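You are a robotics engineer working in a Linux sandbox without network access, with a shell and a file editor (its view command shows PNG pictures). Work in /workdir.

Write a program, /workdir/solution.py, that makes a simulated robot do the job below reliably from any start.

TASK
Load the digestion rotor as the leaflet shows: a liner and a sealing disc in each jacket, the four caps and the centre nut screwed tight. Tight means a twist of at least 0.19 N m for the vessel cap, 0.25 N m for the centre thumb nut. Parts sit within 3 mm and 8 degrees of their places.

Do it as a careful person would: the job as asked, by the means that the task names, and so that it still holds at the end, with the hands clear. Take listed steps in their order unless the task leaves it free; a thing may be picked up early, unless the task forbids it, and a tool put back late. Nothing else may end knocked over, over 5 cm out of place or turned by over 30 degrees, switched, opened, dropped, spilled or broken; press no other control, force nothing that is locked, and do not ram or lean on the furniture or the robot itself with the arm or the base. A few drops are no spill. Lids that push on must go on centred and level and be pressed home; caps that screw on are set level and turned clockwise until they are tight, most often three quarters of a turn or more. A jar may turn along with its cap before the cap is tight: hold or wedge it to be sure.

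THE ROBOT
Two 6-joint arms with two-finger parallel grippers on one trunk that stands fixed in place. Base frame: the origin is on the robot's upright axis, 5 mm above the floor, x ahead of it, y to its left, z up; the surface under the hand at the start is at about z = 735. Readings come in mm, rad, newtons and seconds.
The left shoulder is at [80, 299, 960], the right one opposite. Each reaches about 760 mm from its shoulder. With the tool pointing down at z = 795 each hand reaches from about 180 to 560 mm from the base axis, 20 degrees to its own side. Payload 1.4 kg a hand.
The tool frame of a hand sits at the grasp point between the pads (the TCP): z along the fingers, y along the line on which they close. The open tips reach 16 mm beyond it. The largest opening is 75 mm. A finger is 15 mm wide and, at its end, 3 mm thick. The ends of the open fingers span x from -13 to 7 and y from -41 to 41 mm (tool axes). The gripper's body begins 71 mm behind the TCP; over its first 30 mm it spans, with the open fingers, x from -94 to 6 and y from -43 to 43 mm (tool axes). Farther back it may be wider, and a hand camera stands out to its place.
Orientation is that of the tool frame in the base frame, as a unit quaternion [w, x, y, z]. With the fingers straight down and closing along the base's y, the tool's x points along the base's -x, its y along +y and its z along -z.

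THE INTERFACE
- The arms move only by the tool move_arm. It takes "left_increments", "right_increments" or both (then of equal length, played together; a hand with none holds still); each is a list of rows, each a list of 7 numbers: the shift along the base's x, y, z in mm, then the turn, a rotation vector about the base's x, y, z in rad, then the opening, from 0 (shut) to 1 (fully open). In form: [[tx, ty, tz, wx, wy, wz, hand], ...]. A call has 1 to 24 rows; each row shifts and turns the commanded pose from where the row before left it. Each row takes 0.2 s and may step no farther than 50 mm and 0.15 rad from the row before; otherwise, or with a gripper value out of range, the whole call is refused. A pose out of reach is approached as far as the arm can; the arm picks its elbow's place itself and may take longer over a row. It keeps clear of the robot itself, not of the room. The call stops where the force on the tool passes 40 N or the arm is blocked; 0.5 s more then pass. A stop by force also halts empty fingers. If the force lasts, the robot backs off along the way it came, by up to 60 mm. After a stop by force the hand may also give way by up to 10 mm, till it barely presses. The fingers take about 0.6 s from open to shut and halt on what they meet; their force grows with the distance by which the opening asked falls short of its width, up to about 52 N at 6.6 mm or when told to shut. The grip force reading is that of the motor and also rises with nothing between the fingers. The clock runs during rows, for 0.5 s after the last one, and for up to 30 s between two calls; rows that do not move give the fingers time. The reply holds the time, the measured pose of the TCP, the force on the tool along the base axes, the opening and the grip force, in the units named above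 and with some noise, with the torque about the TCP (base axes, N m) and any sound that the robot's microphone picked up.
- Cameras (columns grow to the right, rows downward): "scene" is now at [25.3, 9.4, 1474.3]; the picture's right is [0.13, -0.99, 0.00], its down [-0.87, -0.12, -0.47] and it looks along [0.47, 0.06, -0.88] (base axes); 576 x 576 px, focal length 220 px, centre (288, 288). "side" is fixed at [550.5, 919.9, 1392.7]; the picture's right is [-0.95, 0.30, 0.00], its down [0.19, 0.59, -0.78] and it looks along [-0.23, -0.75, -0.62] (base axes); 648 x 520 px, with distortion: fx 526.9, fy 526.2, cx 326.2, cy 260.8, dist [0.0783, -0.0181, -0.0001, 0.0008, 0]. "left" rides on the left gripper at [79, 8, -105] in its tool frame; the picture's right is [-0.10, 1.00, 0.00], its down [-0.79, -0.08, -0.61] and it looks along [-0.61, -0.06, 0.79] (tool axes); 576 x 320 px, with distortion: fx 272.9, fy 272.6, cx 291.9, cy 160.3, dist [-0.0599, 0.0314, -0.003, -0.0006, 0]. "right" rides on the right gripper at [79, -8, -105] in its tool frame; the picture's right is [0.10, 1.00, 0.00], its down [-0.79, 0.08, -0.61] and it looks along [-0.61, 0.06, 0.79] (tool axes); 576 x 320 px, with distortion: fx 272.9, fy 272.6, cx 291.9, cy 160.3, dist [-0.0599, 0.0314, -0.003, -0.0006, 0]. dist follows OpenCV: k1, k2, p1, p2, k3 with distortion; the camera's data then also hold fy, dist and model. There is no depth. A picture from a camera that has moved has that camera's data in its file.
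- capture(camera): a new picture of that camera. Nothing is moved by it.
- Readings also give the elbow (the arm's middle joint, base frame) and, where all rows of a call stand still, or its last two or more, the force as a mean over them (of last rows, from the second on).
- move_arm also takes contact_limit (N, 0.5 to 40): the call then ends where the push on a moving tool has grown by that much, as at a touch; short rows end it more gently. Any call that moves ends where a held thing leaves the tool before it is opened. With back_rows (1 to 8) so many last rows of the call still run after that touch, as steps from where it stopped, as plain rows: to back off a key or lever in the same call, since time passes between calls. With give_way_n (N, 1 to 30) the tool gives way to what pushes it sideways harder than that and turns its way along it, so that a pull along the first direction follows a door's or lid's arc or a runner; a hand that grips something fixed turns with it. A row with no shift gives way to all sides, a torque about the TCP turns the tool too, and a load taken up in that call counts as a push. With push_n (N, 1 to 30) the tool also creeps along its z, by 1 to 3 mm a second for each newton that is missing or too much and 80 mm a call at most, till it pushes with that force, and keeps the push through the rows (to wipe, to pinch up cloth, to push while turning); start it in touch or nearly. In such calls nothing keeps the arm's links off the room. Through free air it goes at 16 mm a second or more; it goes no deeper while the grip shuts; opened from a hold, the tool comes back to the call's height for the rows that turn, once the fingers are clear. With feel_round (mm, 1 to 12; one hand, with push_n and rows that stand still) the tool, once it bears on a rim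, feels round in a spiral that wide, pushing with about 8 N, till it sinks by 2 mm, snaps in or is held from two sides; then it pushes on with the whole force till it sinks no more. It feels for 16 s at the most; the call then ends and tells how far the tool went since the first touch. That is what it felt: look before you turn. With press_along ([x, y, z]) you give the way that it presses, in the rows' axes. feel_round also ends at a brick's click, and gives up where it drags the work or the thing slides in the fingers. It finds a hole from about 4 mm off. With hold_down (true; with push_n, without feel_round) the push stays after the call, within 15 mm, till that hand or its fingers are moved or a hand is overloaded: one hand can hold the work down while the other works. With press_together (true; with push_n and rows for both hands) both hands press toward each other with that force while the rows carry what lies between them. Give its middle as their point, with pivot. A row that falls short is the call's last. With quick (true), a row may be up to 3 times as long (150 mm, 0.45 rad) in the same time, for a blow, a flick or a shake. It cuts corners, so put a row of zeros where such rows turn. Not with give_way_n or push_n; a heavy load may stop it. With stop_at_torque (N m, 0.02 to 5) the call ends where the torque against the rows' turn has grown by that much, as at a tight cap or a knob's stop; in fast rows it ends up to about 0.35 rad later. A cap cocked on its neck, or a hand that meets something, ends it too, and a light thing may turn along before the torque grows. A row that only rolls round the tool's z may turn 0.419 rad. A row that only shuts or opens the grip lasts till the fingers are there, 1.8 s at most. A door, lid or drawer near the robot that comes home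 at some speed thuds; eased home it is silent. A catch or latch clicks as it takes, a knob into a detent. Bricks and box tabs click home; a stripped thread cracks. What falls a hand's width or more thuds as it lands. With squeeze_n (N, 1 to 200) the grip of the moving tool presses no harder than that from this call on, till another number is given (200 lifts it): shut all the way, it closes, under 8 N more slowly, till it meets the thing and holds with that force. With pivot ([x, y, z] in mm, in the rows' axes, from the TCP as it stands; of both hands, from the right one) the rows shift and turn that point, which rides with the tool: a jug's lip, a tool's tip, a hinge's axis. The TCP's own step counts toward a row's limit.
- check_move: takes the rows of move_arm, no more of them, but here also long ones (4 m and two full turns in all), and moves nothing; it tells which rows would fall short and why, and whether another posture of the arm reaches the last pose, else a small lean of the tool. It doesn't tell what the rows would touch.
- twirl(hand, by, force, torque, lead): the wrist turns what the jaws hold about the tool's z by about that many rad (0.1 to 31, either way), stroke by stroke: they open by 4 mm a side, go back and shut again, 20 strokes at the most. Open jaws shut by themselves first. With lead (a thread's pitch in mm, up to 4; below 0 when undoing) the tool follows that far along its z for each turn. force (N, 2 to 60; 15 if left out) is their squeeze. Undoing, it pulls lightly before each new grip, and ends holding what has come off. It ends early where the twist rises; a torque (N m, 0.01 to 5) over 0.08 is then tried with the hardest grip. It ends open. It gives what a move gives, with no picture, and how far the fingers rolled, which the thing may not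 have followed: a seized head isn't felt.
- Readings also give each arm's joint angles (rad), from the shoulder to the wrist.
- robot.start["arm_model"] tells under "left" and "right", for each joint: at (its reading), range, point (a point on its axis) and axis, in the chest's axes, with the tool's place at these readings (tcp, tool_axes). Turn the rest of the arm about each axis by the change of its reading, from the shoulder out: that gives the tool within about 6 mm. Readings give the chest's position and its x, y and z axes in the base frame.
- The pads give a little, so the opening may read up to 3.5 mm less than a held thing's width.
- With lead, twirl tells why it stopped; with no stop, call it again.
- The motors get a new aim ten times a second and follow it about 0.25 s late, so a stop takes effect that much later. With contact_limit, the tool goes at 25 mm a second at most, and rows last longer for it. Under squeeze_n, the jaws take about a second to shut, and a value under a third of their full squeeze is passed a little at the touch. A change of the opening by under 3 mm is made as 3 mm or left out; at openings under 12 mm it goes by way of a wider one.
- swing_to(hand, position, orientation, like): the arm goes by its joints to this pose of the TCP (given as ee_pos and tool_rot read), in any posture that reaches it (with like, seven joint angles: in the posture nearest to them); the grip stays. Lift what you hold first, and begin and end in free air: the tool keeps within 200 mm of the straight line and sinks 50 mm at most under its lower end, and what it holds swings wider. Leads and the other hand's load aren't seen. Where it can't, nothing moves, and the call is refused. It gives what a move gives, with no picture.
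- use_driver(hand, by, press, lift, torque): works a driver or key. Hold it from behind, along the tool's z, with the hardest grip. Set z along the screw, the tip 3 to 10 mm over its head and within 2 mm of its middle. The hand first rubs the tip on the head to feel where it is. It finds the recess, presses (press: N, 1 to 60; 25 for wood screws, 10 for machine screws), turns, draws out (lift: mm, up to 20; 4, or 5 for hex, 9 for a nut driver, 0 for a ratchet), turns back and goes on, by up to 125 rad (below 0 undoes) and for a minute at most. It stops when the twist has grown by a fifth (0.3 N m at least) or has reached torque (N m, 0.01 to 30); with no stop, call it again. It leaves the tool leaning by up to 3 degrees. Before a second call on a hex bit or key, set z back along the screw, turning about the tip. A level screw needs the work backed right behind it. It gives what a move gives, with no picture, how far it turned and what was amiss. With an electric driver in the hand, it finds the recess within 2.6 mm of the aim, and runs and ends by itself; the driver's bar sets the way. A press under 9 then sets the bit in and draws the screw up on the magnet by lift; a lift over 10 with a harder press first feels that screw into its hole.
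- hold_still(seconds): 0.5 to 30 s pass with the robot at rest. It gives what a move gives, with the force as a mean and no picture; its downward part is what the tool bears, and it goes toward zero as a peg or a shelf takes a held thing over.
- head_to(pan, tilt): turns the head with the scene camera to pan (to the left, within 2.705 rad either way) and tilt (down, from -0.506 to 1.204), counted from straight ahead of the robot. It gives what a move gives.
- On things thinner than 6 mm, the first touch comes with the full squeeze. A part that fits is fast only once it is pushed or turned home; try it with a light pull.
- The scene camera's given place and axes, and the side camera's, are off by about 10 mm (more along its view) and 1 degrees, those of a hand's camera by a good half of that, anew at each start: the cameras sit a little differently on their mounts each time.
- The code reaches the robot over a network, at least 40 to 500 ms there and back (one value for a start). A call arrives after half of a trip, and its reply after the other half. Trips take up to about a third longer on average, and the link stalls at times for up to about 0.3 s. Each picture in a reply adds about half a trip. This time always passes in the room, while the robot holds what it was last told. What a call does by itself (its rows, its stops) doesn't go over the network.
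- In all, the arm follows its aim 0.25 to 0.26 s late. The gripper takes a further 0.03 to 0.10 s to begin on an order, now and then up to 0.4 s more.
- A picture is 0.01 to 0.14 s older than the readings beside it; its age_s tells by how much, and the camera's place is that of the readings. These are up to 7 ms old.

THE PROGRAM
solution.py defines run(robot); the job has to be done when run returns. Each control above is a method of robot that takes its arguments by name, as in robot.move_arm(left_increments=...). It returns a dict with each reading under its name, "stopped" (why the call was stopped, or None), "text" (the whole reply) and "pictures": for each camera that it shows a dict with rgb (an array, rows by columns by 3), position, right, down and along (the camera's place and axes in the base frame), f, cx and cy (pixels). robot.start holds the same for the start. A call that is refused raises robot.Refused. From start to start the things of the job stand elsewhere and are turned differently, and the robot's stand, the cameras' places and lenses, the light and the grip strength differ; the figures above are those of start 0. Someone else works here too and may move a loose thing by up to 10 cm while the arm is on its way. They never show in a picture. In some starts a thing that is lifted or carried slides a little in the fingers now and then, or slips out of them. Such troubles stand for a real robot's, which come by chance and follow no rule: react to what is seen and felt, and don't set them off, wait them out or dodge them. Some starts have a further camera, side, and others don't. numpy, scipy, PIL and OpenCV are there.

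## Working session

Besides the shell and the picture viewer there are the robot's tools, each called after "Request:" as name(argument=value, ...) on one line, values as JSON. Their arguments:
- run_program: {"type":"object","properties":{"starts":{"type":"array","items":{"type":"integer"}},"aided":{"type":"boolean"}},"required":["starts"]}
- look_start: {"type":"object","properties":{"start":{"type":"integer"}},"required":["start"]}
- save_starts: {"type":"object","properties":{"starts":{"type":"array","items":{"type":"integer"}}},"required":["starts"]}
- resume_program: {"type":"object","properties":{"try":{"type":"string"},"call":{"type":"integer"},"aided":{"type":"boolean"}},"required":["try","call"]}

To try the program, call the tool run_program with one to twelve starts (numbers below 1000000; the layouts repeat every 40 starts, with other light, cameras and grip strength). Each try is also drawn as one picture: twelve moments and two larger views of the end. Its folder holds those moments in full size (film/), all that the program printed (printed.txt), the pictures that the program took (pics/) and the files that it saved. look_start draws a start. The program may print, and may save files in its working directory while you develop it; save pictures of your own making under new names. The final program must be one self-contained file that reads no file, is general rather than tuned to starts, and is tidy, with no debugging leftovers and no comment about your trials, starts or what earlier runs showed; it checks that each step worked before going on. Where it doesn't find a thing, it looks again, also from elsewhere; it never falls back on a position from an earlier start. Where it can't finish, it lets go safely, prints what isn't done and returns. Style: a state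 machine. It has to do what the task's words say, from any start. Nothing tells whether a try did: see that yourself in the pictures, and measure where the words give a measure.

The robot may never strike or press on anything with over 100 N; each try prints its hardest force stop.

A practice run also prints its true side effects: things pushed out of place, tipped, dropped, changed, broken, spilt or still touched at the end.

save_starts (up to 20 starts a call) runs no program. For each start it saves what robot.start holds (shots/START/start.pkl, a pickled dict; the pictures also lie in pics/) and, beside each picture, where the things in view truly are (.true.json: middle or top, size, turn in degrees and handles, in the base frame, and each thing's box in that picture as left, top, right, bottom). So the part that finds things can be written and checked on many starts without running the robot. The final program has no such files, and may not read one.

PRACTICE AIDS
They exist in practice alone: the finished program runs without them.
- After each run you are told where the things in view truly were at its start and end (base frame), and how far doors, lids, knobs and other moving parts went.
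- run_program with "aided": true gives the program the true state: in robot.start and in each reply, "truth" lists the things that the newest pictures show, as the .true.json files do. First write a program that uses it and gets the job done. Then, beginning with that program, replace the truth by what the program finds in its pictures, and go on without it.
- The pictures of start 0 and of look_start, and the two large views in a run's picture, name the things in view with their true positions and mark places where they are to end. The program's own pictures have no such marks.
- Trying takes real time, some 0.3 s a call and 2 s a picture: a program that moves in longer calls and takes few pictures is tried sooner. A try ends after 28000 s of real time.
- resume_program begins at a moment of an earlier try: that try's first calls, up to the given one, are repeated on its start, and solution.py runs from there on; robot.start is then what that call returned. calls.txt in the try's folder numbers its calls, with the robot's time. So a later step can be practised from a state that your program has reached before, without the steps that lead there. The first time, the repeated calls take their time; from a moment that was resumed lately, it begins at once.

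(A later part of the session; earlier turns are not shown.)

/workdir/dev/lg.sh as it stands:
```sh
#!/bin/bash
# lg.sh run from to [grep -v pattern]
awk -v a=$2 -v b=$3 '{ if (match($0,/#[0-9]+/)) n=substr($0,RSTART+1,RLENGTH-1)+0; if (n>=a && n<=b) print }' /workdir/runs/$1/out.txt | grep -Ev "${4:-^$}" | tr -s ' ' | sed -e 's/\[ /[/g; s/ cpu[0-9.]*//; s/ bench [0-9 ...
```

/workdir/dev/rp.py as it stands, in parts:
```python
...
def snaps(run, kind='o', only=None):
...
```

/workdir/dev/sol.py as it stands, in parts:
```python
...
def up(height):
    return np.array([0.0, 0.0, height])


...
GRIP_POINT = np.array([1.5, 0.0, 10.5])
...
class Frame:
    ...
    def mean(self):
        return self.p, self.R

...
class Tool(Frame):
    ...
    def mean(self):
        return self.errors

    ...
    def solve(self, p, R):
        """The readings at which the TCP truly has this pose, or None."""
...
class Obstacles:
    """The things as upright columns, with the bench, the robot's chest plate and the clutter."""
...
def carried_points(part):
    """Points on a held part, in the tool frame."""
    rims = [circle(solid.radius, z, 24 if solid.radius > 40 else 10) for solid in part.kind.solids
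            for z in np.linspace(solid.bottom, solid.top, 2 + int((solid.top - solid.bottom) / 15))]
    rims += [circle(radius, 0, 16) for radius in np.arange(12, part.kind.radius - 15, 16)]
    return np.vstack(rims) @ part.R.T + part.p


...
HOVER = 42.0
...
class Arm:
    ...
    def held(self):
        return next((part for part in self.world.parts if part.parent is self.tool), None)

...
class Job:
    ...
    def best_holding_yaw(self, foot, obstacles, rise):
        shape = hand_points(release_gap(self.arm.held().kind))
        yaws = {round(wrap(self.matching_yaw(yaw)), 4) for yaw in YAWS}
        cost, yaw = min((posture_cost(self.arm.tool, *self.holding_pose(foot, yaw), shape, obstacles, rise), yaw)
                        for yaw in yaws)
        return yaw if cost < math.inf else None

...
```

Request:
run_program(starts=[88,89,116,133,134,135,136,138,139,140,143,154], aided=true)

```text
start 88: the program ran to its end; ended at 1867 s after 1076 calls; force stops 0; side effects: none; picture: runs/031_start88/film.png
truly, at the start (base frame, mm): pressure jacket middle [347.0, 135.0, 782.0], turned -33.0 degrees; sample liner middle [652.0, 400.0, 778.0], turned -144.0 degrees; sealing disc middle [461.0, 112.0, 751.0], turned -130.0 degrees; pressure jacket middle [559.0, 176.0, 782.0], turned -6.0 degrees; sample liner middle [471.0, 354.0, 778.0], turned 22.0 degrees; sealing disc middle [370.0, -38.0, 751.0], turned 49.0 degrees; pressure jacket middle [543.0, 415.0, 782.0], turned 155.0 degrees; sample liner middle [493.0, 209.0, 778.0], turned -97.0 degrees; sealing disc middle [718.0, -20.0, 751.0], turned -170.0 degrees; pressure jacket middle [534.0, 341.0, 782.0], turned 173.0 degrees; sample liner middle [558.0, 94.0, 778.0],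 turned -169.0 degrees; sealing disc middle [370.0, 226.0, 751.0], turned 177.0 degrees; rotor shield middle [744.0, -241.0, 754.0], turned 21.0 degrees; vessel cap middle [560.0, -341.0, 761.0], turned -49.0 degrees; vessel cap middle [541.0, -552.0, 761.0], turned -128.0 degrees; vessel cap middle [396.0, -335.0, 761.0], turned 160.0 degrees
truly, at the end (base frame, mm): pressure jacket middle [502.0, -92.0, 798.0], turned -35.0 degrees; sample liner middle [584.0, -18.0, 812.0], turned 152.0 degrees; sealing disc middle [580.0, -96.0, 848.0], turned -122.0 degrees; pressure jacket middle [584.0, -18.0, 798.0], turned -34.0 degrees; sample liner middle [506.0, -14.0, 812.0], turned -29.0 degrees; sealing disc middle [506.0, -13.0, 848.0], turned 57.0 degrees; pressure jacket middle [580.0, -96.0, 798.0], turned 86.0 degrees; sample liner middle [502.0, -92.0, 812.0], turned -129.0 degrees; sealing disc middle [502.0, -92.0, 848.0], turned 164.0 degrees; pressure jacket middle [506.0, -14.0, 798.0], turned 145.0 degrees; sample liner middle [580.0, -96.0, 812.0], turned -157.0 degrees; sealing disc middle [585.0, -17.0, 848.0], turned 150.0 degrees; rotor shield middle [544.0, -55.0, 879.0], turned 14.0 degrees; vessel cap middle [584.0, -18.0, 846.0], turned -5.0 degrees; vessel cap middle [506.0, -14.0, 846.0], turned -107.0 degrees; vessel cap middle [502.0, -92.0, 846.0], turned -170.0 degrees
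t1867 w2742 n1076 [4, 4, 4, 4, 1, 1] 5 survey1 search5 choose30 drag4 approa21 grasp21 set_do2 inspec4 carry19 align18 insert18 releas18 check18 recove1 screw5 finish1 report1

start 89: the program ran to its end; ended at 1415 s after 827 calls; force stops 0; side effects: none; picture: runs/031_start89/film.png
truly, at the start (base frame, mm): pressure jacket middle [268.0, -118.0, 780.0], turned 82.0 degrees; sample liner middle [427.0, 164.0, 776.0], turned -45.0 degrees; sealing disc middle [272.0, 146.0, 749.0], turned 133.0 degrees; pressure jacket middle [246.0, 313.0, 780.0], turned -81.0 degrees; sample liner middle [593.0, 450.0, 776.0], turned 72.0 degrees; sealing disc middle [259.0, -197.0, 749.0], turned -72.0 degrees; pressure jacket middle [390.0, 363.0, 780.0], turned -159.0 degrees; sample liner middle [578.0, 152.0, 776.0], turned -77.0 degrees; sealing disc middle [195.0, -20.0, 749.0], turned -103.0 degrees; pressure jacket middle [583.0, 358.0, 780.0], turned -144.0 degrees; sample liner middle [338.0, 185.0, 776.0], turned -2.0 degrees; sealing disc middle [270.0, -261.0, 749.0], turned 120.0 degrees; rotor shield middle [630.0, -178.0, 752.0], turned 98.0 degrees; vessel cap middle [381.0, -171.0, 759.0], turned -71.0 degrees; vessel cap middle [474.0, -408.0, 759.0], turned -71.0 degrees; vessel cap middle [560.0, -28.0, 759.0], turned 160.0 degrees
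truly, at the end (base frame, mm): pressure jacket middle [375.0, -20.0, 796.0], turned 84.0 degrees; sample liner middle [379.0, 57.0, 810.0], turned -62.0 degrees; sealing disc middle [379.0, 57.0, 846.0], turned 146.0 degrees; pressure jacket middle [452.0, -25.0, 796.0], turned -156.0 degrees; sample liner middle [375.0, -20.0, 810.0], turned 79.0 degrees; sealing disc middle [452.0, -25.0, 846.0], turned -20.0 degrees; pressure jacket middle [379.0, 57.0, 796.0], turned 145.0 degrees; sample liner middle [458.0, 52.0, 810.0], turned -170.0 degrees; sealing disc middle [458.0, 52.0, 846.0], turned -23.0 degrees; pressure jacket middle [457.0, 53.0, 796.0], turned 84.0 degrees; sample liner middle [453.0, -25.0, 810.0], turned -13.0 degrees; sealing disc middle [375.0, -20.0, 846.0], turned 96.0 degrees; rotor shield middle [416.0, 16.0, 877.0], turned 173.0 degrees; vessel cap middle [379.0, 57.0, 844.0], turned -42.0 degrees; vessel cap middle [375.0, -20.0, 844.0], turned -13.0 degrees; vessel cap middle [452.0, -25.0, 844.0], turned 129.0 degrees
t1415 w2165 n827 [4, 4, 4, 4, 1, 1] 5 survey1 search2 choose20 inspec4 approa18 grasp18 carry19 align22 insert21 releas18 check18 screw5 finish1 report1

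start 116: the program ran to its end; ended at 1437 s after 832 calls; force stops 0; side effects: none; picture: runs/031_start116/film.png
truly, at the start (base frame, mm): pressure jacket middle [263.0, 627.0, 779.0], turned 2.0 degrees; sample liner middle [606.0, 389.0, 775.0], turned -174.0 degrees; sealing disc middle [254.0, 290.0, 748.0], turned -121.0 degrees; pressure jacket middle [320.0, 405.0, 779.0], turned -156.0 degrees; sample liner middle [596.0, 463.0, 775.0], turned 22.0 degrees; sealing disc middle [291.0, 507.0, 748.0], turned 131.0 degrees; pressure jacket middle [355.0, 520.0, 779.0], turned 168.0 degrees; sample liner middle [564.0, 718.0, 775.0], turned -160.0 degrees; sealing disc middle [415.0, 362.0, 748.0], turned -63.0 degrees; pressure jacket middle [316.0, 302.0, 779.0], turned -151.0 degrees; sample liner middle [225.0, 461.0, 775.0], turned -56.0 degrees; sealing disc middle [340.0, 199.0, 748.0], turned 38.0 degrees; rotor shield middle [543.0, 6.0, 751.0], turned 103.0 degrees; vessel cap middle [769.0, -43.0, 758.0], turned -68.0 degrees; vessel cap middle [314.0, 116.0, 758.0], turned 65.0 degrees; vessel cap middle [371.0, 19.0, 758.0], turned -138.0 degrees
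truly, at the end (base frame, mm): pressure jacket middle [527.0, 269.0, 795.0], turned -20.0 degrees; sample liner middle [451.0, 253.0, 809.0], turned 153.0 degrees; sealing disc middle [467.0, 177.0, 845.0], turned -15.0 degrees; pressure jacket middle [543.0, 193.0, 795.0], turned 159.0 degrees; sample liner middle [467.0, 177.0, 809.0], turned 43.0 degrees; sealing disc middle [528.0, 268.0, 845.0], turned 112.0 degrees; pressure jacket middle [451.0, 253.0, 795.0], turned 100.0 degrees; sample liner middle [528.0, 269.0, 809.0], turned -174.0 degrees; sealing disc middle [451.0, 252.0, 845.0], turned -98.0 degrees; pressure jacket middle [467.0, 177.0, 795.0], turned -80.0 degrees; sample liner middle [543.0, 193.0, 809.0], turned -113.0 degrees; sealing disc middle [542.0, 192.0, 845.0], turned 44.0 degrees; rotor shield middle [498.0, 223.0, 876.0], turned 141.0 degrees; vessel cap middle [527.0, 269.0, 843.0], turned 25.0 degrees; vessel cap middle [451.0, 253.0, 843.0], turned 85.0 degrees; vessel cap middle [543.0, 193.0, 843.0], turned -105.0 degrees
t1437 w2253 n832 [4, 4, 4, 4, 1, 1] 5 survey1 search1 choose24 inspec4 approa20 grasp20 carry18 align18 insert18 releas18 check18 set_do2 screw5 drag3 finish1 report1

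start 133: the program ran to its end; ended at 1326 s after 781 calls; force stops 0; side effects: none; picture: runs/031_start133/film.png
truly, at the start (base frame, mm): pressure jacket middle [364.0, 425.0, 785.0], turned 45.0 degrees; sample liner middle [356.0, 620.0, 781.0], turned -137.0 degrees; sealing disc middle [227.0, 212.0, 754.0], turned -145.0 degrees; pressure jacket middle [246.0, 96.0, 785.0], turned -96.0 degrees; sample liner middle [572.0, 352.0, 781.0], turned -170.0 degrees; sealing disc middle [397.0, 252.0, 754.0], turned -61.0 degrees; pressure jacket middle [509.0, 562.0, 785.0], turned -57.0 degrees; sample liner middle [318.0, 335.0, 781.0], turned 104.0 degrees; sealing disc middle [317.0, 234.0, 754.0], turned 111.0 degrees; pressure jacket middle [260.0, 493.0, 785.0], turned -145.0 degrees; sample liner middle [245.0, 410.0, 781.0], turned 55.0 degrees; sealing disc middle [248.0, -13.0, 754.0], turned -148.0 degrees; rotor shield middle [496.0, -112.0, 757.0], turned -81.0 degrees; vessel cap middle [694.0, -267.0, 764.0], turned 101.0 degrees; vessel cap middle [349.0, -40.0, 764.0], turned -59.0 degrees; vessel cap middle [484.0, -311.0, 764.0], turned 161.0 degrees
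truly, at the end (base frame, mm): pressure jacket middle [412.0, 147.0, 801.0], turned -25.0 degrees; sample liner middle [412.0, 147.0, 815.0], turned 145.0 degrees; sealing disc middle [421.0, 69.0, 851.0], turned 168.0 degrees; pressure jacket middle [490.0, 156.0, 801.0], turned -25.0 degrees; sample liner middle [421.0, 69.0, 815.0], turned -136.0 degrees; sealing disc middle [498.0, 79.0, 851.0], turned -80.0 degrees; pressure jacket middle [422.0, 70.0, 801.0], turned 154.0 degrees; sample liner middle [498.0, 79.0, 815.0], turned 69.0 degrees; sealing disc middle [489.0, 156.0, 851.0], turned 135.0 degrees; pressure jacket middle [499.0, 79.0, 801.0], turned 94.0 degrees; sample liner middle [489.0, 156.0, 815.0], turned 60.0 degrees; sealing disc middle [412.0, 147.0, 851.0], turned -117.0 degrees; rotor shield middle [456.0, 113.0, 882.0], turned -30.0 degrees; vessel cap middle [499.0, 79.0, 849.0], turned -180.0 degrees; vessel cap middle [422.0, 70.0, 849.0], turned -50.0 degrees; vessel cap middle [412.0, 147.0, 849.0], turned -175.0 degrees
t1326 w2069 n781 [4, 4, 4, 4, 1, 1] 5 survey1 search1 choose19 inspec4 approa18 grasp18 carry18 align18 insert18 releas18 check18 screw5 finish1 report1

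start 134: the program ran to its end; ended at 1426 s after 687 calls; force stops 0; side effects: none; picture: runs/031_start134/film.png
truly, at the start (base frame, mm): pressure jacket middle [585.0, 198.0, 787.0], turned -91.0 degrees; sample liner middle [508.0, 561.0, 783.0], turned 107.0 degrees; sealing disc middle [322.0, 392.0, 756.0], turned -142.0 degrees; pressure jacket middle [264.0, 122.0, 787.0], turned 89.0 degrees; sample liner middle [285.0, 560.0, 783.0], turned -176.0 degrees; sealing disc middle [227.0, 200.0, 756.0], turned -156.0 degrees; pressure jacket middle [189.0, 465.0, 787.0], turned -177.0 degrees; sample liner middle [327.0, 489.0, 783.0], turned 74.0 degrees; sealing disc middle [222.0, 285.0, 756.0], turned -96.0 degrees; pressure jacket middle [380.0, 313.0, 787.0], turned 114.0 degrees; sample liner middle [520.0, 477.0, 783.0], turned 70.0 degrees; sealing disc middle [563.0, 263.0, 756.0], turned 26.0 degrees; rotor shield middle [465.0, -51.0, 759.0], turned -83.0 degrees; vessel cap middle [482.0, -213.0, 766.0], turned 172.0 degrees; vessel cap middle [708.0, -129.0, 766.0], turned 39.0 degrees; vessel cap middle [348.0, -130.0, 766.0], turned 116.0 degrees
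truly, at the end (base frame, mm): pressure jacket middle [407.0, 110.0, 803.0], turned -17.0 degrees; sample liner middle [463.0, 205.0, 817.0], turned 136.0 degrees; sealing disc middle [387.0, 185.0, 853.0], turned 164.0 degrees; pressure jacket middle [482.0, 129.0, 803.0], turned 102.0 degrees; sample liner middle [387.0, 185.0, 817.0], turned 103.0 degrees; sealing disc middle [462.0, 205.0, 853.0], turned -119.0 degrees; pressure jacket middle [463.0, 204.0, 803.0], turned 102.0 degrees; sample liner middle [482.0, 129.0, 817.0], turned 19.0 degrees; sealing disc middle [482.0, 129.0, 853.0], turned -145.0 degrees; pressure jacket middle [387.0, 185.0, 803.0], turned 102.0 degrees; sample liner middle [406.0, 110.0, 817.0], turned 92.0 degrees; sealing disc middle [406.0, 110.0, 853.0], turned 48.0 degrees; rotor shield middle [435.0, 157.0, 883.0], turned -31.0 degrees; vessel cap middle [407.0, 110.0, 851.0], turned -147.0 degrees; vessel cap middle [463.0, 204.0, 851.0], turned 142.0 degrees; vessel cap middle [387.0, 185.0, 851.0], turned 153.0 degrees
t1426 w2069 n687 [4, 4, 4, 4, 1, 1] 5 survey1 search1 choose20 inspec4 approa19 grasp19 carry18 align18 insert18 releas18 check18 screw5 set_do1 finish1 report1

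start 135: the program ran to its end; ended at 1401 s after 916 calls; force stops 0; side effects: none; picture: runs/031_start135/film.png
truly, at the start (base frame, mm): pressure jacket middle [414.0, 484.0, 788.0], turned -5.0 degrees; sample liner middle [523.0, 537.0, 784.0], turned 11.0 degrees; sealing disc middle [279.0, 155.0, 757.0], turned 37.0 degrees; pressure jacket middle [373.0, 250.0, 788.0], turned -118.0 degrees; sample liner middle [335.0, 563.0, 784.0], turned -134.0 degrees; sealing disc middle [365.0, 410.0, 757.0], turned 39.0 degrees; pressure jacket middle [636.0, 397.0, 788.0], turned 125.0 degrees; sample liner middle [666.0, 114.0, 784.0], turned -82.0 degrees; sealing disc middle [366.0, 118.0, 757.0], turned -136.0 degrees; pressure jacket middle [383.0, 345.0, 788.0], turned -73.0 degrees; sample liner middle [637.0, 202.0, 784.0], turned 85.0 degrees; sealing disc middle [439.0, 217.0, 757.0], turned 110.0 degrees; rotor shield middle [532.0, -122.0, 760.0], turned -89.0 degrees; vessel cap middle [557.0, -306.0, 767.0], turned 157.0 degrees; vessel cap middle [399.0, -154.0, 767.0], turned -16.0 degrees; vessel cap middle [674.0, -22.0, 767.0], turned 106.0 degrees
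truly, at the end (base frame, mm): pressure jacket middle [541.0, 128.0, 804.0], turned -30.0 degrees; sample liner middle [463.0, 126.0, 818.0], turned -58.0 degrees; sealing disc middle [541.0, 127.0, 854.0], turned 94.0 degrees; pressure jacket middle [466.0, 48.0, 804.0], turned 149.0 degrees; sample liner middle [541.0, 127.0, 818.0], turned -153.0 degrees; sealing disc middle [463.0, 125.0, 854.0], turned -8.0 degrees; pressure jacket middle [544.0, 50.0, 804.0], turned 30.0 degrees; sample liner middle [543.0, 50.0, 818.0], turned -109.0 degrees; sealing disc middle [465.0, 47.0, 854.0], turned 179.0 degrees; pressure jacket middle [463.0, 126.0, 804.0], turned -151.0 degrees; sample liner middle [466.0, 47.0, 818.0], turned 119.0 degrees; sealing disc middle [543.0, 49.0, 854.0], turned 86.0 degrees; rotor shield middle [504.0, 87.0, 884.0], turned -44.0 degrees; vessel cap middle [466.0, 48.0, 852.0], turned -169.0 degrees; vessel cap middle [544.0, 50.0, 852.0], turned 21.0 degrees; vessel cap middle [463.0, 126.0, 852.0], turned 95.0 degrees
t1401 w2255 n916 [4, 4, 4, 4, 1, 1] 5 survey1 search2 choose24 inspec3 approa22 grasp21 carry18 align18 insert18 releas18 check18 set_do3 screw5 finish1 report1

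start 136: the program ran to its end; ended at 1344 s after 821 calls; force stops 0; side effects: none; picture: runs/031_start136/film.png
truly, at the start (base frame, mm): pressure jacket middle [281.0, 147.0, 774.0], turned -104.0 degrees; sample liner middle [605.0, 11.0, 770.0], turned 155.0 degrees; sealing disc middle [283.0, 29.0, 743.0], turned -88.0 degrees; pressure jacket middle [464.0, 223.0, 774.0], turned -78.0 degrees; sample liner middle [275.0, 229.0, 770.0], turned -165.0 degrees; sealing disc middle [485.0, 293.0, 743.0], turned 142.0 degrees; pressure jacket middle [357.0, 137.0, 774.0], turned 137.0 degrees; sample liner middle [429.0, 108.0, 770.0], turned 84.0 degrees; sealing disc middle [215.0, -154.0, 743.0], turned 160.0 degrees; pressure jacket middle [507.0, 388.0, 774.0], turned -2.0 degrees; sample liner middle [654.0, 224.0, 770.0], turned -147.0 degrees; sealing disc middle [355.0, -188.0, 743.0], turned 129.0 degrees; rotor shield middle [536.0, -354.0, 746.0], turned 92.0 degrees; vessel cap middle [352.0, -411.0, 753.0], turned -19.0 degrees; vessel cap middle [237.0, -349.0, 753.0], turned -77.0 degrees; vessel cap middle [406.0, -555.0, 753.0], turned -100.0 degrees
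truly, at the end (base frame, mm): pressure jacket middle [482.0, -83.0, 790.0], turned 134.0 degrees; sample liner middle [502.0, -7.0, 804.0], turned 116.0 degrees; sealing disc middle [407.0, -64.0, 840.0], turned -113.0 degrees; pressure jacket middle [501.0, -7.0, 790.0], turned -46.0 degrees; sample liner middle [482.0, -83.0, 804.0], turned -135.0 degrees; sealing disc middle [426.0, 12.0, 840.0], turned 97.0 degrees; pressure jacket middle [426.0, 12.0, 790.0], turned 74.0 degrees; sample liner middle [426.0, 12.0, 804.0], turned 58.0 degrees; sealing disc middle [502.0, -7.0, 840.0], turned -141.0 degrees; pressure jacket middle [407.0, -64.0, 790.0], turned 14.0 degrees; sample liner middle [407.0, -64.0, 804.0], turned -131.0 degrees; sealing disc middle [483.0, -83.0, 840.0], turned 143.0 degrees; rotor shield middle [454.0, -36.0, 871.0], turned 175.0 degrees; vessel cap middle [501.0, -7.0, 839.0], turned 56.0 degrees; vessel cap middle [482.0, -83.0, 839.0], turned 11.0 degrees; vessel cap middle [407.0, -64.0, 839.0], turned -19.0 degrees
t1344 w2082 n821 [4, 4, 4, 4, 1, 1] 5 survey1 search1 choose19 inspec4 approa18 grasp18 carry18 align18 insert18 releas18 check18 screw5 finish1 report1

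start 138: the program ran to its end; ended at 363 s after 258 calls; force stops 0; side effects: mw liner is still touched; picture: runs/031_start138/film.png
truly, at the start (base frame, mm): pressure jacket middle [459.0, 264.0, 778.0], turned 89.0 degrees; sample liner middle [291.0, 494.0, 774.0], turned -115.0 degrees; sealing disc middle [355.0, 250.0, 747.0], turned 115.0 degrees; pressure jacket middle [392.0, 373.0, 778.0], turned -53.0 degrees; sample liner middle [627.0, -4.0, 774.0], turned 167.0 degrees; sealing disc middle [275.0, -99.0, 747.0], turned -72.0 degrees; pressure jacket middle [563.0, 582.0, 778.0], turned 132.0 degrees; sample liner middle [373.0, 510.0, 774.0], turned -19.0 degrees; sealing disc middle [457.0, 320.0, 747.0], turned 24.0 degrees; pressure jacket middle [436.0, 499.0, 778.0], turned -96.0 degrees; sample liner middle [240.0, 283.0, 774.0], turned 61.0 degrees; sealing disc middle [261.0, 130.0, 747.0], turned -124.0 degrees; rotor shield middle [471.0, -87.0, 750.0], turned 88.0 degrees; vessel cap middle [304.0, -271.0, 757.0], turned 109.0 degrees; vessel cap middle [411.0, -388.0, 757.0], turned -69.0 degrees; vessel cap middle [297.0, -187.0, 757.0], turned 46.0 degrees
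truly, at the end (base frame, mm): pressure jacket middle [496.0, 77.0, 794.0], turned 89.0 degrees; sample liner middle [496.0, 77.0, 808.0], turned 166.0 degrees; sealing disc middle [355.0, 250.0, 747.0], turned 115.0 degrees; pressure jacket middle [499.0, 155.0, 794.0], turned -32.0 degrees; sample liner middle [419.0, 80.0, 808.0], turned -179.0 degrees; sealing disc middle [275.0, -99.0, 747.0], turned -72.0 degrees; pressure jacket middle [419.0, 80.0, 794.0], turned 149.0 degrees; sample liner middle [411.0, 485.0, 1097.0], turned 58.0 degrees; sealing disc middle [457.0, 320.0, 747.0], turned 24.0 degrees; pressure jacket middle [421.0, 158.0, 794.0], turned -152.0 degrees; sample liner middle [421.0, 157.0, 808.0], turned -14.0 degrees; sealing disc middle [261.0, 130.0, 747.0], turned -124.0 degrees; rotor shield middle [471.0, -87.0, 750.0], turned 88.0 degrees; vessel cap middle [304.0, -271.0, 757.0], turned 109.0 degrees; vessel cap middle [411.0, -388.0, 757.0], turned -69.0 degrees; vessel cap middle [297.0, -187.0, 757.0], turned 46.0 degrees
t363 w461 n258 [4, 3, 0, 0, 0, 0] 0 survey1 search3 choose12 inspec5 approa10 grasp10 carry8 align8 insert8 releas7 check7 recove40 set_do42 finish3 report1

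start 139: the program ran to its end; ended at 1334 s after 769 calls; force stops 0; side effects: none; picture: runs/031_start139/film.png
truly, at the start (base frame, mm): pressure jacket middle [312.0, 369.0, 780.0], turned -156.0 degrees; sample liner middle [590.0, 396.0, 776.0], turned -15.0 degrees; sealing disc middle [249.0, 237.0, 749.0], turned -68.0 degrees; pressure jacket middle [229.0, 417.0, 780.0], turned 36.0 degrees; sample liner middle [410.0, 508.0, 776.0], turned 76.0 degrees; sealing disc middle [264.0, 42.0, 749.0], turned -155.0 degrees; pressure jacket middle [316.0, 269.0, 780.0], turned 172.0 degrees; sample liner middle [527.0, 577.0, 776.0], turned 44.0 degrees; sealing disc middle [404.0, -51.0, 749.0], turned -59.0 degrees; pressure jacket middle [449.0, 588.0, 780.0], turned 147.0 degrees; sample liner middle [370.0, 402.0, 776.0], turned 81.0 degrees; sealing disc middle [582.0, 222.0, 749.0], turned 169.0 degrees; rotor shield middle [337.0, -243.0, 752.0], turned 3.0 degrees; vessel cap middle [621.0, 75.0, 759.0], turned 2.0 degrees; vessel cap middle [334.0, 22.0, 759.0], turned 180.0 degrees; vessel cap middle [444.0, -370.0, 759.0], turned -49.0 degrees
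truly, at the end (base frame, mm): pressure jacket middle [512.0, 92.0, 796.0], turned 155.0 degrees; sample liner middle [434.0, 83.0, 810.0], turned 19.0 degrees; sealing disc middle [502.0, 170.0, 846.0], turned 12.0 degrees; pressure jacket middle [434.0, 83.0, 796.0], turned -85.0 degrees; sample liner middle [512.0, 92.0, 810.0], turned 20.0 degrees; sealing disc middle [434.0, 83.0, 846.0], turned 118.0 degrees; pressure jacket middle [502.0, 170.0, 796.0], turned -146.0 degrees; sample liner middle [502.0, 170.0, 810.0], turned 42.0 degrees; sealing disc middle [425.0, 161.0, 846.0], turned -34.0 degrees; pressure jacket middle [425.0, 160.0, 796.0], turned 95.0 degrees; sample liner middle [425.0, 161.0, 810.0], turned 29.0 degrees; sealing disc middle [512.0, 92.0, 846.0], turned 149.0 degrees; rotor shield middle [469.0, 126.0, 877.0], turned 56.0 degrees; vessel cap middle [502.0, 170.0, 844.0], turned 23.0 degrees; vessel cap middle [512.0, 92.0, 844.0], turned -149.0 degrees; vessel cap middle [434.0, 83.0, 844.0], turned 8.0 degrees
t1334 w2080 n769 [4, 4, 4, 4, 1, 1] 5 survey1 search1 choose20 inspec4 approa19 grasp19 carry19 align19 insert18 releas18 check18 screw5 set_do1 finish1 report1

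start 140: the program ran to its end; ended at 1640 s after 945 calls; force stops 0; side effects: none; picture: runs/031_start140/film.png
truly, at the start (base frame, mm): pressure jacket middle [365.0, 304.0, 785.0], turned 94.0 degrees; sample liner middle [649.0, 207.0, 781.0], turned 27.0 degrees; sealing disc middle [670.0, 315.0, 754.0], turned -82.0 degrees; pressure jacket middle [423.0, 373.0, 785.0], turned -110.0 degrees; sample liner middle [683.0, 408.0, 781.0], turned 80.0 degrees; sealing disc middle [326.0, 91.0, 754.0], turned 29.0 degrees; pressure jacket middle [465.0, 285.0, 785.0], turned -158.0 degrees; sample liner middle [350.0, 235.0, 781.0], turned -92.0 degrees; sealing disc middle [335.0, 13.0, 754.0], turned 10.0 degrees; pressure jacket middle [290.0, 326.0, 785.0], turned 65.0 degrees; sample liner middle [508.0, 488.0, 781.0], turned -146.0 degrees; sealing disc middle [342.0, -121.0, 754.0], turned -68.0 degrees; rotor shield middle [470.0, -213.0, 757.0], turned -94.0 degrees; vessel cap middle [287.0, -286.0, 764.0], turned -27.0 degrees; vessel cap middle [606.0, -165.0, 764.0], turned -142.0 degrees; vessel cap middle [249.0, -395.0, 764.0], turned 97.0 degrees
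truly, at the end (base frame, mm): pressure jacket middle [445.0, 61.0, 801.0], turned 21.0 degrees; sample liner middle [522.0, 52.0, 815.0], turned -31.0 degrees; sealing disc middle [522.0, 52.0, 851.0], turned -149.0 degrees; pressure jacket middle [513.0, -25.0, 801.0], turned -160.0 degrees; sample liner middle [513.0, -25.0, 815.0], turned 45.0 degrees; sealing disc middle [514.0, -26.0, 851.0], turned 23.0 degrees; pressure jacket middle [436.0, -16.0, 801.0], turned 81.0 degrees; sample liner middle [436.0, -16.0, 815.0], turned -53.0 degrees; sealing disc middle [436.0, -16.0, 851.0], turned 2.0 degrees; pressure jacket middle [522.0, 52.0, 801.0], turned 81.0 degrees; sample liner middle [445.0, 61.0, 815.0], turned 148.0 degrees; sealing disc middle [445.0, 61.0, 851.0], turned -47.0 degrees; rotor shield middle [479.0, 18.0, 881.0], turned -106.0 degrees; vessel cap middle [513.0, -25.0, 849.0], turned 9.0 degrees; vessel cap middle [445.0, 61.0, 849.0], turned -44.0 degrees; vessel cap middle [522.0, 52.0, 849.0], turned -147.0 degrees
t1640 w2550 n945 [4, 4, 4, 4, 1, 1] 5 survey1 search3 choose27 inspec4 approa24 grasp23 carry19 align18 insert18 releas18 check18 set_do3 screw5 recove2 finish1 report1

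start 143: the program ran to its end; ended at 1639 s after 936 calls; force stops 0; side effects: none; picture: runs/031_start143/film.png
truly, at the start (base frame, mm): pressure jacket middle [441.0, 579.0, 773.0], turned -104.0 degrees; sample liner middle [478.0, 329.0, 769.0], turned 19.0 degrees; sealing disc middle [306.0, 258.0, 742.0], turned -80.0 degrees; pressure jacket middle [650.0, 573.0, 773.0], turned 172.0 degrees; sample liner middle [657.0, 388.0, 769.0], turned 115.0 degrees; sealing disc middle [320.0, 139.0, 742.0], turned -129.0 degrees; pressure jacket middle [445.0, 496.0, 773.0], turned -107.0 degrees; sample liner middle [298.0, 319.0, 769.0], turned 168.0 degrees; sealing disc middle [514.0, 392.0, 742.0], turned 146.0 degrees; pressure jacket middle [552.0, 642.0, 773.0], turned 5.0 degrees; sample liner middle [511.0, 560.0, 769.0], turned 57.0 degrees; sealing disc middle [647.0, 264.0, 742.0], turned 171.0 degrees; rotor shield middle [502.0, -57.0, 745.0], turned -94.0 degrees; vessel cap middle [537.0, -213.0, 752.0], turned -83.0 degrees; vessel cap middle [609.0, -289.0, 752.0], turned -31.0 degrees; vessel cap middle [661.0, -53.0, 752.0], turned 157.0 degrees
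truly, at the end (base frame, mm): pressure jacket middle [491.0, 197.0, 789.0], turned 153.0 degrees; sample liner middle [491.0, 197.0, 803.0], turned -24.0 degrees; sealing disc middle [569.0, 203.0, 839.0], turned -29.0 degrees; pressure jacket middle [575.0, 125.0, 789.0], turned 93.0 degrees; sample liner middle [575.0, 126.0, 803.0], turned 84.0 degrees; sealing disc middle [490.0, 197.0, 839.0], turned -130.0 degrees; pressure jacket middle [497.0, 119.0, 789.0], turned -88.0 degrees; sample liner middle [569.0, 203.0, 803.0], turned 149.0 degrees; sealing disc middle [575.0, 126.0, 839.0], turned 99.0 degrees; pressure jacket middle [569.0, 203.0, 789.0], turned -27.0 degrees; sample liner middle [498.0, 119.0, 803.0], turned 41.0 degrees; sealing disc middle [498.0, 120.0, 839.0], turned -151.0 degrees; rotor shield middle [534.0, 161.0, 870.0], turned -57.0 degrees; vessel cap middle [497.0, 119.0, 837.0], turned -52.0 degrees; vessel cap middle [569.0, 203.0, 837.0], turned 74.0 degrees; vessel cap middle [575.0, 125.0, 837.0], turned -151.0 degrees
t1639 w2513 n936 [4, 4, 4, 4, 1, 1] 5 survey1 search3 choose26 inspec4 approa23 grasp23 carry18 align18 insert18 releas18 check18 set_do5 screw5 finish1 report1

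start 154: the program ran to its end; ended at 1491 s after 887 calls; force stops 0; side effects: none; picture: runs/031_start154/film.png
truly, at the start (base frame, mm): pressure jacket middle [610.0, -203.0, 788.0], turned -130.0 degrees; sample liner middle [545.0, 229.0, 784.0], turned -18.0 degrees; sealing disc middle [294.0, 2.0, 757.0], turned -42.0 degrees; pressure jacket middle [475.0, 276.0, 788.0], turned 168.0 degrees; sample liner middle [405.0, 297.0, 784.0], turned 9.0 degrees; sealing disc middle [481.0, 121.0, 757.0], turned -61.0 degrees; pressure jacket middle [296.0, 118.0, 788.0], turned -126.0 degrees; sample liner middle [356.0, 208.0, 784.0], turned 163.0 degrees; sealing disc middle [670.0, -6.0, 757.0], turned -150.0 degrees; pressure jacket middle [690.0, 115.0, 788.0], turned -116.0 degrees; sample liner middle [348.0, -106.0, 784.0], turned 161.0 degrees; sealing disc middle [366.0, 70.0, 757.0], turned 129.0 degrees; rotor shield middle [524.0, -561.0, 760.0], turned -85.0 degrees; vessel cap middle [250.0, -399.0, 767.0], turned 70.0 degrees; vessel cap middle [456.0, -357.0, 767.0], turned -115.0 degrees; vessel cap middle [240.0, -532.0, 767.0], turned 67.0 degrees
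truly, at the end (base frame, mm): pressure jacket middle [531.0, -108.0, 804.0], turned -42.0 degrees; sample liner middle [531.0, -108.0, 818.0], turned -126.0 degrees; sealing disc middle [455.0, -92.0, 854.0], turned -76.0 degrees; pressure jacket middle [470.0, -16.0, 804.0], turned 136.0 degrees; sample liner middle [547.0, -32.0, 818.0], turned -53.0 degrees; sealing disc middle [470.0, -16.0, 854.0], turned -89.0 degrees; pressure jacket middle [455.0, -93.0, 804.0], turned -164.0 degrees; sample liner middle [470.0, -16.0, 818.0], turned 128.0 degrees; sealing disc middle [547.0, -32.0, 854.0], turned 157.0 degrees; pressure jacket middle [546.0, -32.0, 804.0], turned -163.0 degrees; sample liner middle [455.0, -93.0, 818.0], turned 158.0 degrees; sealing disc middle [531.0, -109.0, 854.0], turned 88.0 degrees; rotor shield middle [500.0, -62.0, 884.0], turned -63.0 degrees; vessel cap middle [470.0, -16.0, 852.0], turned -137.0 degrees; vessel cap middle [546.0, -32.0, 852.0], turned -64.0 degrees; vessel cap middle [531.0, -108.0, 852.0], turned 136.0 degrees
t1491 w2339 n887 [4, 4, 4, 4, 1, 1] 5 survey1 search2 choose24 approa22 grasp22 set_do3 inspec3 carry19 align19 insert19 releas18 check18 screw5 recove1 finish1 report1
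```

```bash
cd /workdir && python dev/sm.py '031*' | cut -c1-900; grep -n "A move" runs/031_start138/out.txt | cut -c1-400 | head -5
```

```text
031_start116  SEARCH14 J J J J L L L L188:g[down] L D D D D C302:gcairS(18.79) C396:gcairS(19.00) C462:gcairS(18.75) drag drag drag C601:g[down] C619:gcairS(18.90) S N728:gcairS(37.85) finish
031_start133  SEARCH14 J J J J L L L L D D D D C319:gcairS(18.82) C398:gcairS(18.76) C470:gcairS(18.90) C567:gcairS(18.98) S N662:gcairS(38.12) finish
031_start134  SEARCH14 J J J J L L L L D D D D C280:gcairS(18.77)(T z3.9 l2.2) C344:gcairS(18.82) C417:gcairS(18.96) C490:g[down] C506:gcairS(18.93) S N605:gcairS(37.90) finish
031_start135  SEARCH14 J J J J101:g[down] J L L L L208:g[down] L D D D D313: SEARCH318 D C349:gcairS(18.76) C462:gcairS(18.97) C562:gcairS(18.80) C631:g[down] C647:gcairS(19.27) S N800:gcairS(38.07) finish
031_start136  SEARCH14 J J J J L L L L D D D D C336:gcairS(18.77) C405:gcairS(18.77) C498:gcairS(18.77) C577:gcairS(18.84) S N707:gcairS(38.10) finish
031_start138  SEARCH14 J J J J104:gc <DROP1>[REC111] SEARCH114 J L147:g <DROP5>[REC153] SEARCH156 L L L206:gcaiair L241:g[down] <the pose is out of reach>[REC250][down] <the pose is out of reach>[REC251][down] <the pose is out of reach>[REC252][down] <the pose is out of reach>[REC253][down] <the pose is out of reach>[REC254][down] <the pose is out of reach>[REC255][down] <the pose is out of reach>[REC256][down] <the pose is out of reach>[REC257][down] <the pose is out of reach>[REC258][down] <the pose is out of reach>[REC258][down] <the pose is out of reach>[REC258][down] <the pose is out of reach>[REC258][down] <the pose is out of reach>[REC258][down] <the pose is out of reach>[REC258][down] <the pose is out of reach>[REC258][down] <the pose is out of reach>[REC258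][down] <the pose is out of reach>[REC258][down] <the pose is out of reach>[REC258][down] <the pose is out of reach>[REC258]
031_start139  SEARCH14 J J J J L L L L D D D D C296:gcairS(18.92) C367:gcairS(18.75) C445:gcairS(18.76) C527:gcairS(19.03) S N637:gca(HF)[down] N657:gcairS(37.92) finish
031_start140  SEARCH14 J J J J L L L L222:g[down] L D D D D C350:gcairS(19.06) C466:gcairS(18.73) C532:gc <DROP5>[REC539] SEARCH542 C545:gcairS(19.91)(T z-2.0 l1.6) C680:(FLIP) C685:g[down] C699:g[down] C715:gcairS(18.82) S786:g <DROP5>[REC794] SEARCH797 S N820:gcairS(38.13) finish
031_start143  SEARCH14 J J J71:g[down] J J106:g[down] J L L L L216:g[down] SEARCH232 L D D D D C333:gcairS(18.97)(T z2.1 l3.1) C402:gcairS(18.89) SEARCH493 C497:g[down] C512:gcairS(18.80) C651:g[down] C668:gcairS(18.78) S N823:gcairS(37.96) finish
031_start154  SEARCH14 D18:g[down] J J J J134:g[down] J L L L210:gcaiair L237:g[down] L D D D D C369:gcairS(18.79) C441:gc <DROP1>[REC448] SEARCH451 C454:gcairS(18.78) C558:gcairS(18.82) C664:gcairS(19.24) S N770:gcairS(38.57) finish
031_start88  SEARCH14 drag drag drag drag D69:g[down] SEARCH84 J J SEARCH144 J150:g[down] J J SEARCH230 L L L L D D D D C437:gc <DROP1>[REC447] SEARCH450 C453:gcairS(18.96) C533:gcairS(18.77) C629:gcairS(18.87) C793:gcairS(18.91) S N951:gca(HT)irS(37.97) finish
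031_start89  SEARCH14 J J J SEARCH151 J L L L L D D D D337:gca(HT)caiaiaiair C372:gcairS(18.81) C445:gcairS(18.99) C511:gcairS(18.79) C605:gcairS(18.77) S N710:gcairS(37.84) finish
208:A move did not go through: stopped in row 1 (left hand): the held thing left the tool; the commanded pose is now the measured one
293:A move did not go through: stopped in row 5 (left hand): the held thing left the tool; the commanded pose is now the measured one
481:A move did not go through: the pose is out of reach
485:A move did not go through: the pose is out of reach
489:A move did not go through: the pose is out of reach
```

```bash
cd /workdir && dev/lg.sh 031_start138 150 160 | cut -c1-200; echo ...; dev/lg.sh 031_start138 238 252 | cut -c1-200
```

```text
 #150 move l n6 t214 p [374.7 507.9 814.3] e [1.2 -0.8 0.9] [-4 -2 -1 0 1 0] F [0 1 2] Tz -0.02 gap 53.3
 #151 look left rotor [461.1 111.7] 1.530 l93
 truth [373.0, 510.0, 774.0] [-9.3 2.2 3.1] yaw -19.0 -24.8 tilt 0
 #152 move l n2 t216 p [375.1 508.5 814.6] e [1.6 -0.2 1.2] [-3 -2 -1 -2 1 0] F [1 1 -1] Tz -0.02 gap 32.2
 #153 move l n5 t218 p [375.1 508.7 854. ] e [-0.3 0.3 -1.1] [0 -1 7 -10 2 -1] F [0 0 1] Tz 0.0 gap 0.0
 | stopped in row 5 (left hand): the held thing left the tool; the commanded pose is now the measured one
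A move did not go through: stopped in row 5 (left hand): the held thing left the tool; the commanded pose is now the measured one
== #153 t218 w273 recover liner 14 [382.8 508. 774.3] left cost 0.0 tilt 0.40 yaw 0.52 
 #154 move l n2 t219 p [375. 508.3 854.1] e [-0. -0.3 0.1] [0 0 -1 2 0 2] F [-1 -2 -1] Tz 0.01 gap 43.4
 #155 move l n6 t221 p [374.5 507.9 894.1] e [-0.7 -0.3 -0.3] [1 0 1 2 0 -1] F [0 0 -3] Tz 0.02 gap 43.4
== #155 t221 w275 choose
 #156 look scene rotor [461.1 111.8] 1.525 r72 s95 j68 j79 j74 j73 c99 c99 c100 c100 d100 d100 d100 d100 l99 l100 l100 n100
== #156 t221 w276 search liner 14 [382.8 508. 774.3] left cost 0.0 tilt 0.40 yaw 0.52 
 #157 move l n8 t223 p [230.4 513.7 1059.3] e [0.8 0. 0.6] [-3 1 -3 0 2 5] F [1 1 -2] Tz 0.01 gap 43.4
 #158 look scene rotor [461.1 111.9] 1.526 r73 s95 j69 j80 j74 j73 c99 c98 c100 c100 d99 d100 d100 d100 l99 l96 l100 n100
 found liner[396. 502. 16.] s0.96 lean90 missing []
 #159 move l n9 t227 p [365.1 450.2 892.7] e [-0.9 0.1 1.1] [3 -4 1 3 -3 -1] F [-4 -2 1] Tz -0.01 gap 75.0
 #160 look left rotor [461.1 111.9] 1.526 d89 l94
 truth [419.0, 488.0, 754.0] [-9. 2.9 3.2] yaw 53.0 -6.7 tilt 87
 found missing []
== #160 t227 w283 choose
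...
 #238 move r n2 t328 p [413.7 85.8 860.4] e [-1.1 1.9 6.2] [5 -13 1 2 -1 2] F [0 0 -1] Tz 0.0 gap 42.9
 #239 move r n5 t330 p [414.9 87.7 894. ] e [1.1 2.3 2.9] [2 -3 -1 -10 -1 0] F [0 0 -3] Tz 0.02 gap 42.9
== #239 t330 w422 check liner 13 [420.7 76.4 773.4] right cost 4.3 tilt 0.70 yaw 0.79 
 #240 look right rotor [460.9 112.6] 1.531 r88 j91 j92 j95 d72 d72 l98
 truth [419.0, 80.0, 808.0] [-1.4 3.4 1.5] yaw -179.0 -2.5 tilt 0
 SEATED liner True 0.1 0.4 -0.5 lean 0.6 sup 0.98
== #240 t330 w423 choose
 #241 look scene rotor [461.4 111.8] 1.532 r78 j75 c99 c98 d100 d100 d100 d100 l93 n100
 truth [419.0, 80.0, 808.0] [-1.6 5.8 1.2] yaw -179.0 -2.7 tilt 0
== #241 t330 w426 approach liner 14 [395.9 500.1 752.9] left cost 4.5 tilt 0.69 yaw -0.42 [385. -225. 736.8]
 #242 move r n24 t338 p [296.3 -500.1 1051.5] e [66.8 13.6 -7.3] [200 61 -12 -121 -3 2] F [0 1 -3] Tz 0.01 gap 42.9
 #243 move r n4 t339 p [230.2 -514. 1066.2] e [0.6 -0.3 7.5] [5 -8 -20 7 -5 2] F [2 -4 2] Tz 0.11 gap 42.9
 #244 move l n14 t343 p [445.7 479.1 803.9] e [-1.2 0.7 0.6] [5 2 -8 16 -6 -2] F [0 1 3] Tz 0.05 gap 52.8
 #245 look left rotor [461.2 111.8] 1.532 r81 j84 d72 l82
 truth [419.0, 488.0, 754.0] [-10.5 5.3 1.1] yaw 53.0 18.0 tilt 87
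== #245 t343 w435 grasp liner 14 [397. 498.2 752.8] left cost 4.5 tilt 0.69 yaw -0.42 [385. -225. 736.8]
 #246 move l n6 t345 p [447.9 473.5 761.8] e [-0. -0.7 0.8] [-1 -1 -4 9 -3 -4] F [0 2 2] Tz -0.03 gap 52.8
 #247 look left rotor [461.4 111.5] 1.531 r87 j92 d72 l62
 truth [419.0, 488.0, 754.0] [-9.1 4.3 1.3] yaw 53.0 18.6 tilt 87
 #248 move l n1 t346 p [446.7 475.3 760.9] e [0.8 -0.4 0.3] [-2 -2 3 -7 1 2] F [2 1 1] Tz -0.03 gap 52.8
 #249 move l n2 t347 p [447.1 474.5 761. ] e [1.3 -1.2 0.4] [-4 -2 3 -7 1 2] F [-2 0 0] Tz 0.0 gap 32.2
 #250 move l n6 t349 p [446.6 473.3 798.7] e [-0.6 -1. -2.6] [-1 7 0 -1 -1 1] F [1 0 -4] Tz 0.0 gap 32.2
== #250 t349 w441 set_down liner 14 [394.7 497.6 789.9] left cost 4.5 tilt 0.69 yaw -0.42 [385. -225. 736.8]
A move did not go through: the pose is out of reach
== #250 t349 w441 recover liner 14 [394.7 497.6 789.9] left cost 4.5 tilt 0.69 yaw -0.42 [385. -225. 736.8]
 #251 move l n6 t351 p [444.3 472.7 836. ] e [-2.1 -0.3 -2.4] [2 3 4 1 0 -1] F [1 -1 -6] Tz 0.05 gap 32.2
== #251 t351 w443 set_down liner 14 [392.1 497.9 827.7] left cost 4.5 tilt 0.69 yaw -0.42 [385. -225. 736.8]
A move did not go through: the pose is out of reach
== #251 t351 w443 recover liner 14 [392.1 497.9 827.7] left cost 4.5 tilt 0.69 yaw -0.42 [385. -225. 736.8]
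 #252 move l n6 t352 p [443.8 471.6 873.7] e [-0.5 -0.8 -2.1] [-1 4 3 -2 0 1] F [-1 -2 -4] Tz 0.01 gap 32.2
== #252 t352 w446 set_down liner 14 [391.9 496.3 865.6] left cost 4.5 tilt 0.69 yaw -0.42 [385. -225. 736.8]
A move did not go through: the pose is out of reach
== #252 t352 w446 recover liner 14 [391.9 496.3 865.6] left cost 4.5 tilt 0.69 yaw -0.42 [385. -225. 736.8]
```

```bash
cd /workdir/dev && cat rp.py | head -40; cat > q3.py <<'EOF'
from rp import *
for n,j,e in snaps('031_start138','s',[250]):
    if e!='set_down': continue
    W=j.world; arm=j.arm; part=arm.held(); L=j.plan.laying; spot=j.plan.spot
    print(L, spot, part.p, part.R)
    print(j.best_holding_yaw(spot,Obstacles(W),HOVER))
    if L is not None:
        pts=carried_points(part)@L.T; p=spot+up(30)-np.r_[pts[:,:2].mean(0),pts[:,2].min()]
        print(p,arm.tool.solve(p,L)); p2=spot+up(17)-L@GRIP_POINT; print(p2,arm.tool.solve(p2,L),arm.tool.solve(p2+up(42),L))
    break
EOF
python q3.py
```

```text
import os; os.environ['OMP_NUM_THREADS']='1'; os.environ['OPENBLAS_NUM_THREADS']='1'
import hooked as S, pickle, io, sys, glob
from hooked import *
from PIL import Image
def snaps(run, kind='o', only=None):
    folder=glob.glob('/workdir/runs/'+run)[0]
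    class U(pickle.Unpickler):
        def persistent_load(s,k):
            if k=='robot': return None
            if k=='view': return 'old view'
            if k=='clutter':
                c=Clutter.__new__(Clutter); c.field=np.load(folder+'/clutter.npy',mmap_mode='r'); return c
            if k.startswith('kind:'): return next(x for x in LEAFLET_ORDER+(ROTOR,) if x.name==k[5:])
            return getattr(S,k[6:])
    with open(folder+'/snaps.pkl','rb') as f:
        while True:
            try: n,b=pickle.load(f)
            except EOFError: return
            if n[0] in kind and (only is None or int(n[1:]) in only):
                j,e=U(io.BytesIO(b)).load()
                if j.world.clutter: j.world.clutter.bench=j.world.bench
                yield int(n[1:]),j,e
def save(ims,cols,f='/workdir/v/a.png'):
    h=max(i.shape[0] for i in ims); w=max(i.shape[1] for i in ims)
    ims=[np.pad(i,((0,h-i.shape[0]),(0,w-i.shape[1]),(0,0))) for i in ims]
    while len(ims)%cols: ims.append(0*ims[0])
    Image.fromarray(np.vstack([np.hstack(ims[i:i+cols]) for i in range(0,len(ims),cols)])).save(f)
def crop(W,v,t,sc=5,size=(90,150),gamma=.7):
    im=overlay(S,W,v,sc); c=v.project(t.centre())
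    if v.camera.parent is not W.head: c=np.array([v.width,v.height])-1-c
    im=np.pad(im,((500,500),(500,500),(0,0))); x,y=(c*sc).astype(int)+500
    return (255*(im[y-size[1]*sc//2:y+size[1]*sc//2,x-size[0]*sc//2:x+size[0]*sc//2]/255)**gamma).astype(np.uint8)
[[-0.2  1.   0.2]
 [ 0.7  0.3 -0.6]
 [-0.6  0.  -0.8]] [ 385.  -225.   736.8] [ 55.4   1.7 -33.1] [[ 0.6 -0.  -0.8]
 [-0.   1.  -0. ]
 [ 0.8  0.   0.6]]
None
[ 392.3 -255.5  793.2] [-1.   1.4  0.3  0.7 -0.2 -0.2]
[ 383.6 -219.7  762.9] [-1.   1.2  1.   0.3 -0.2 -0.3] [-1.   1.1  1.   0.4 -0.2 -0.3]
```

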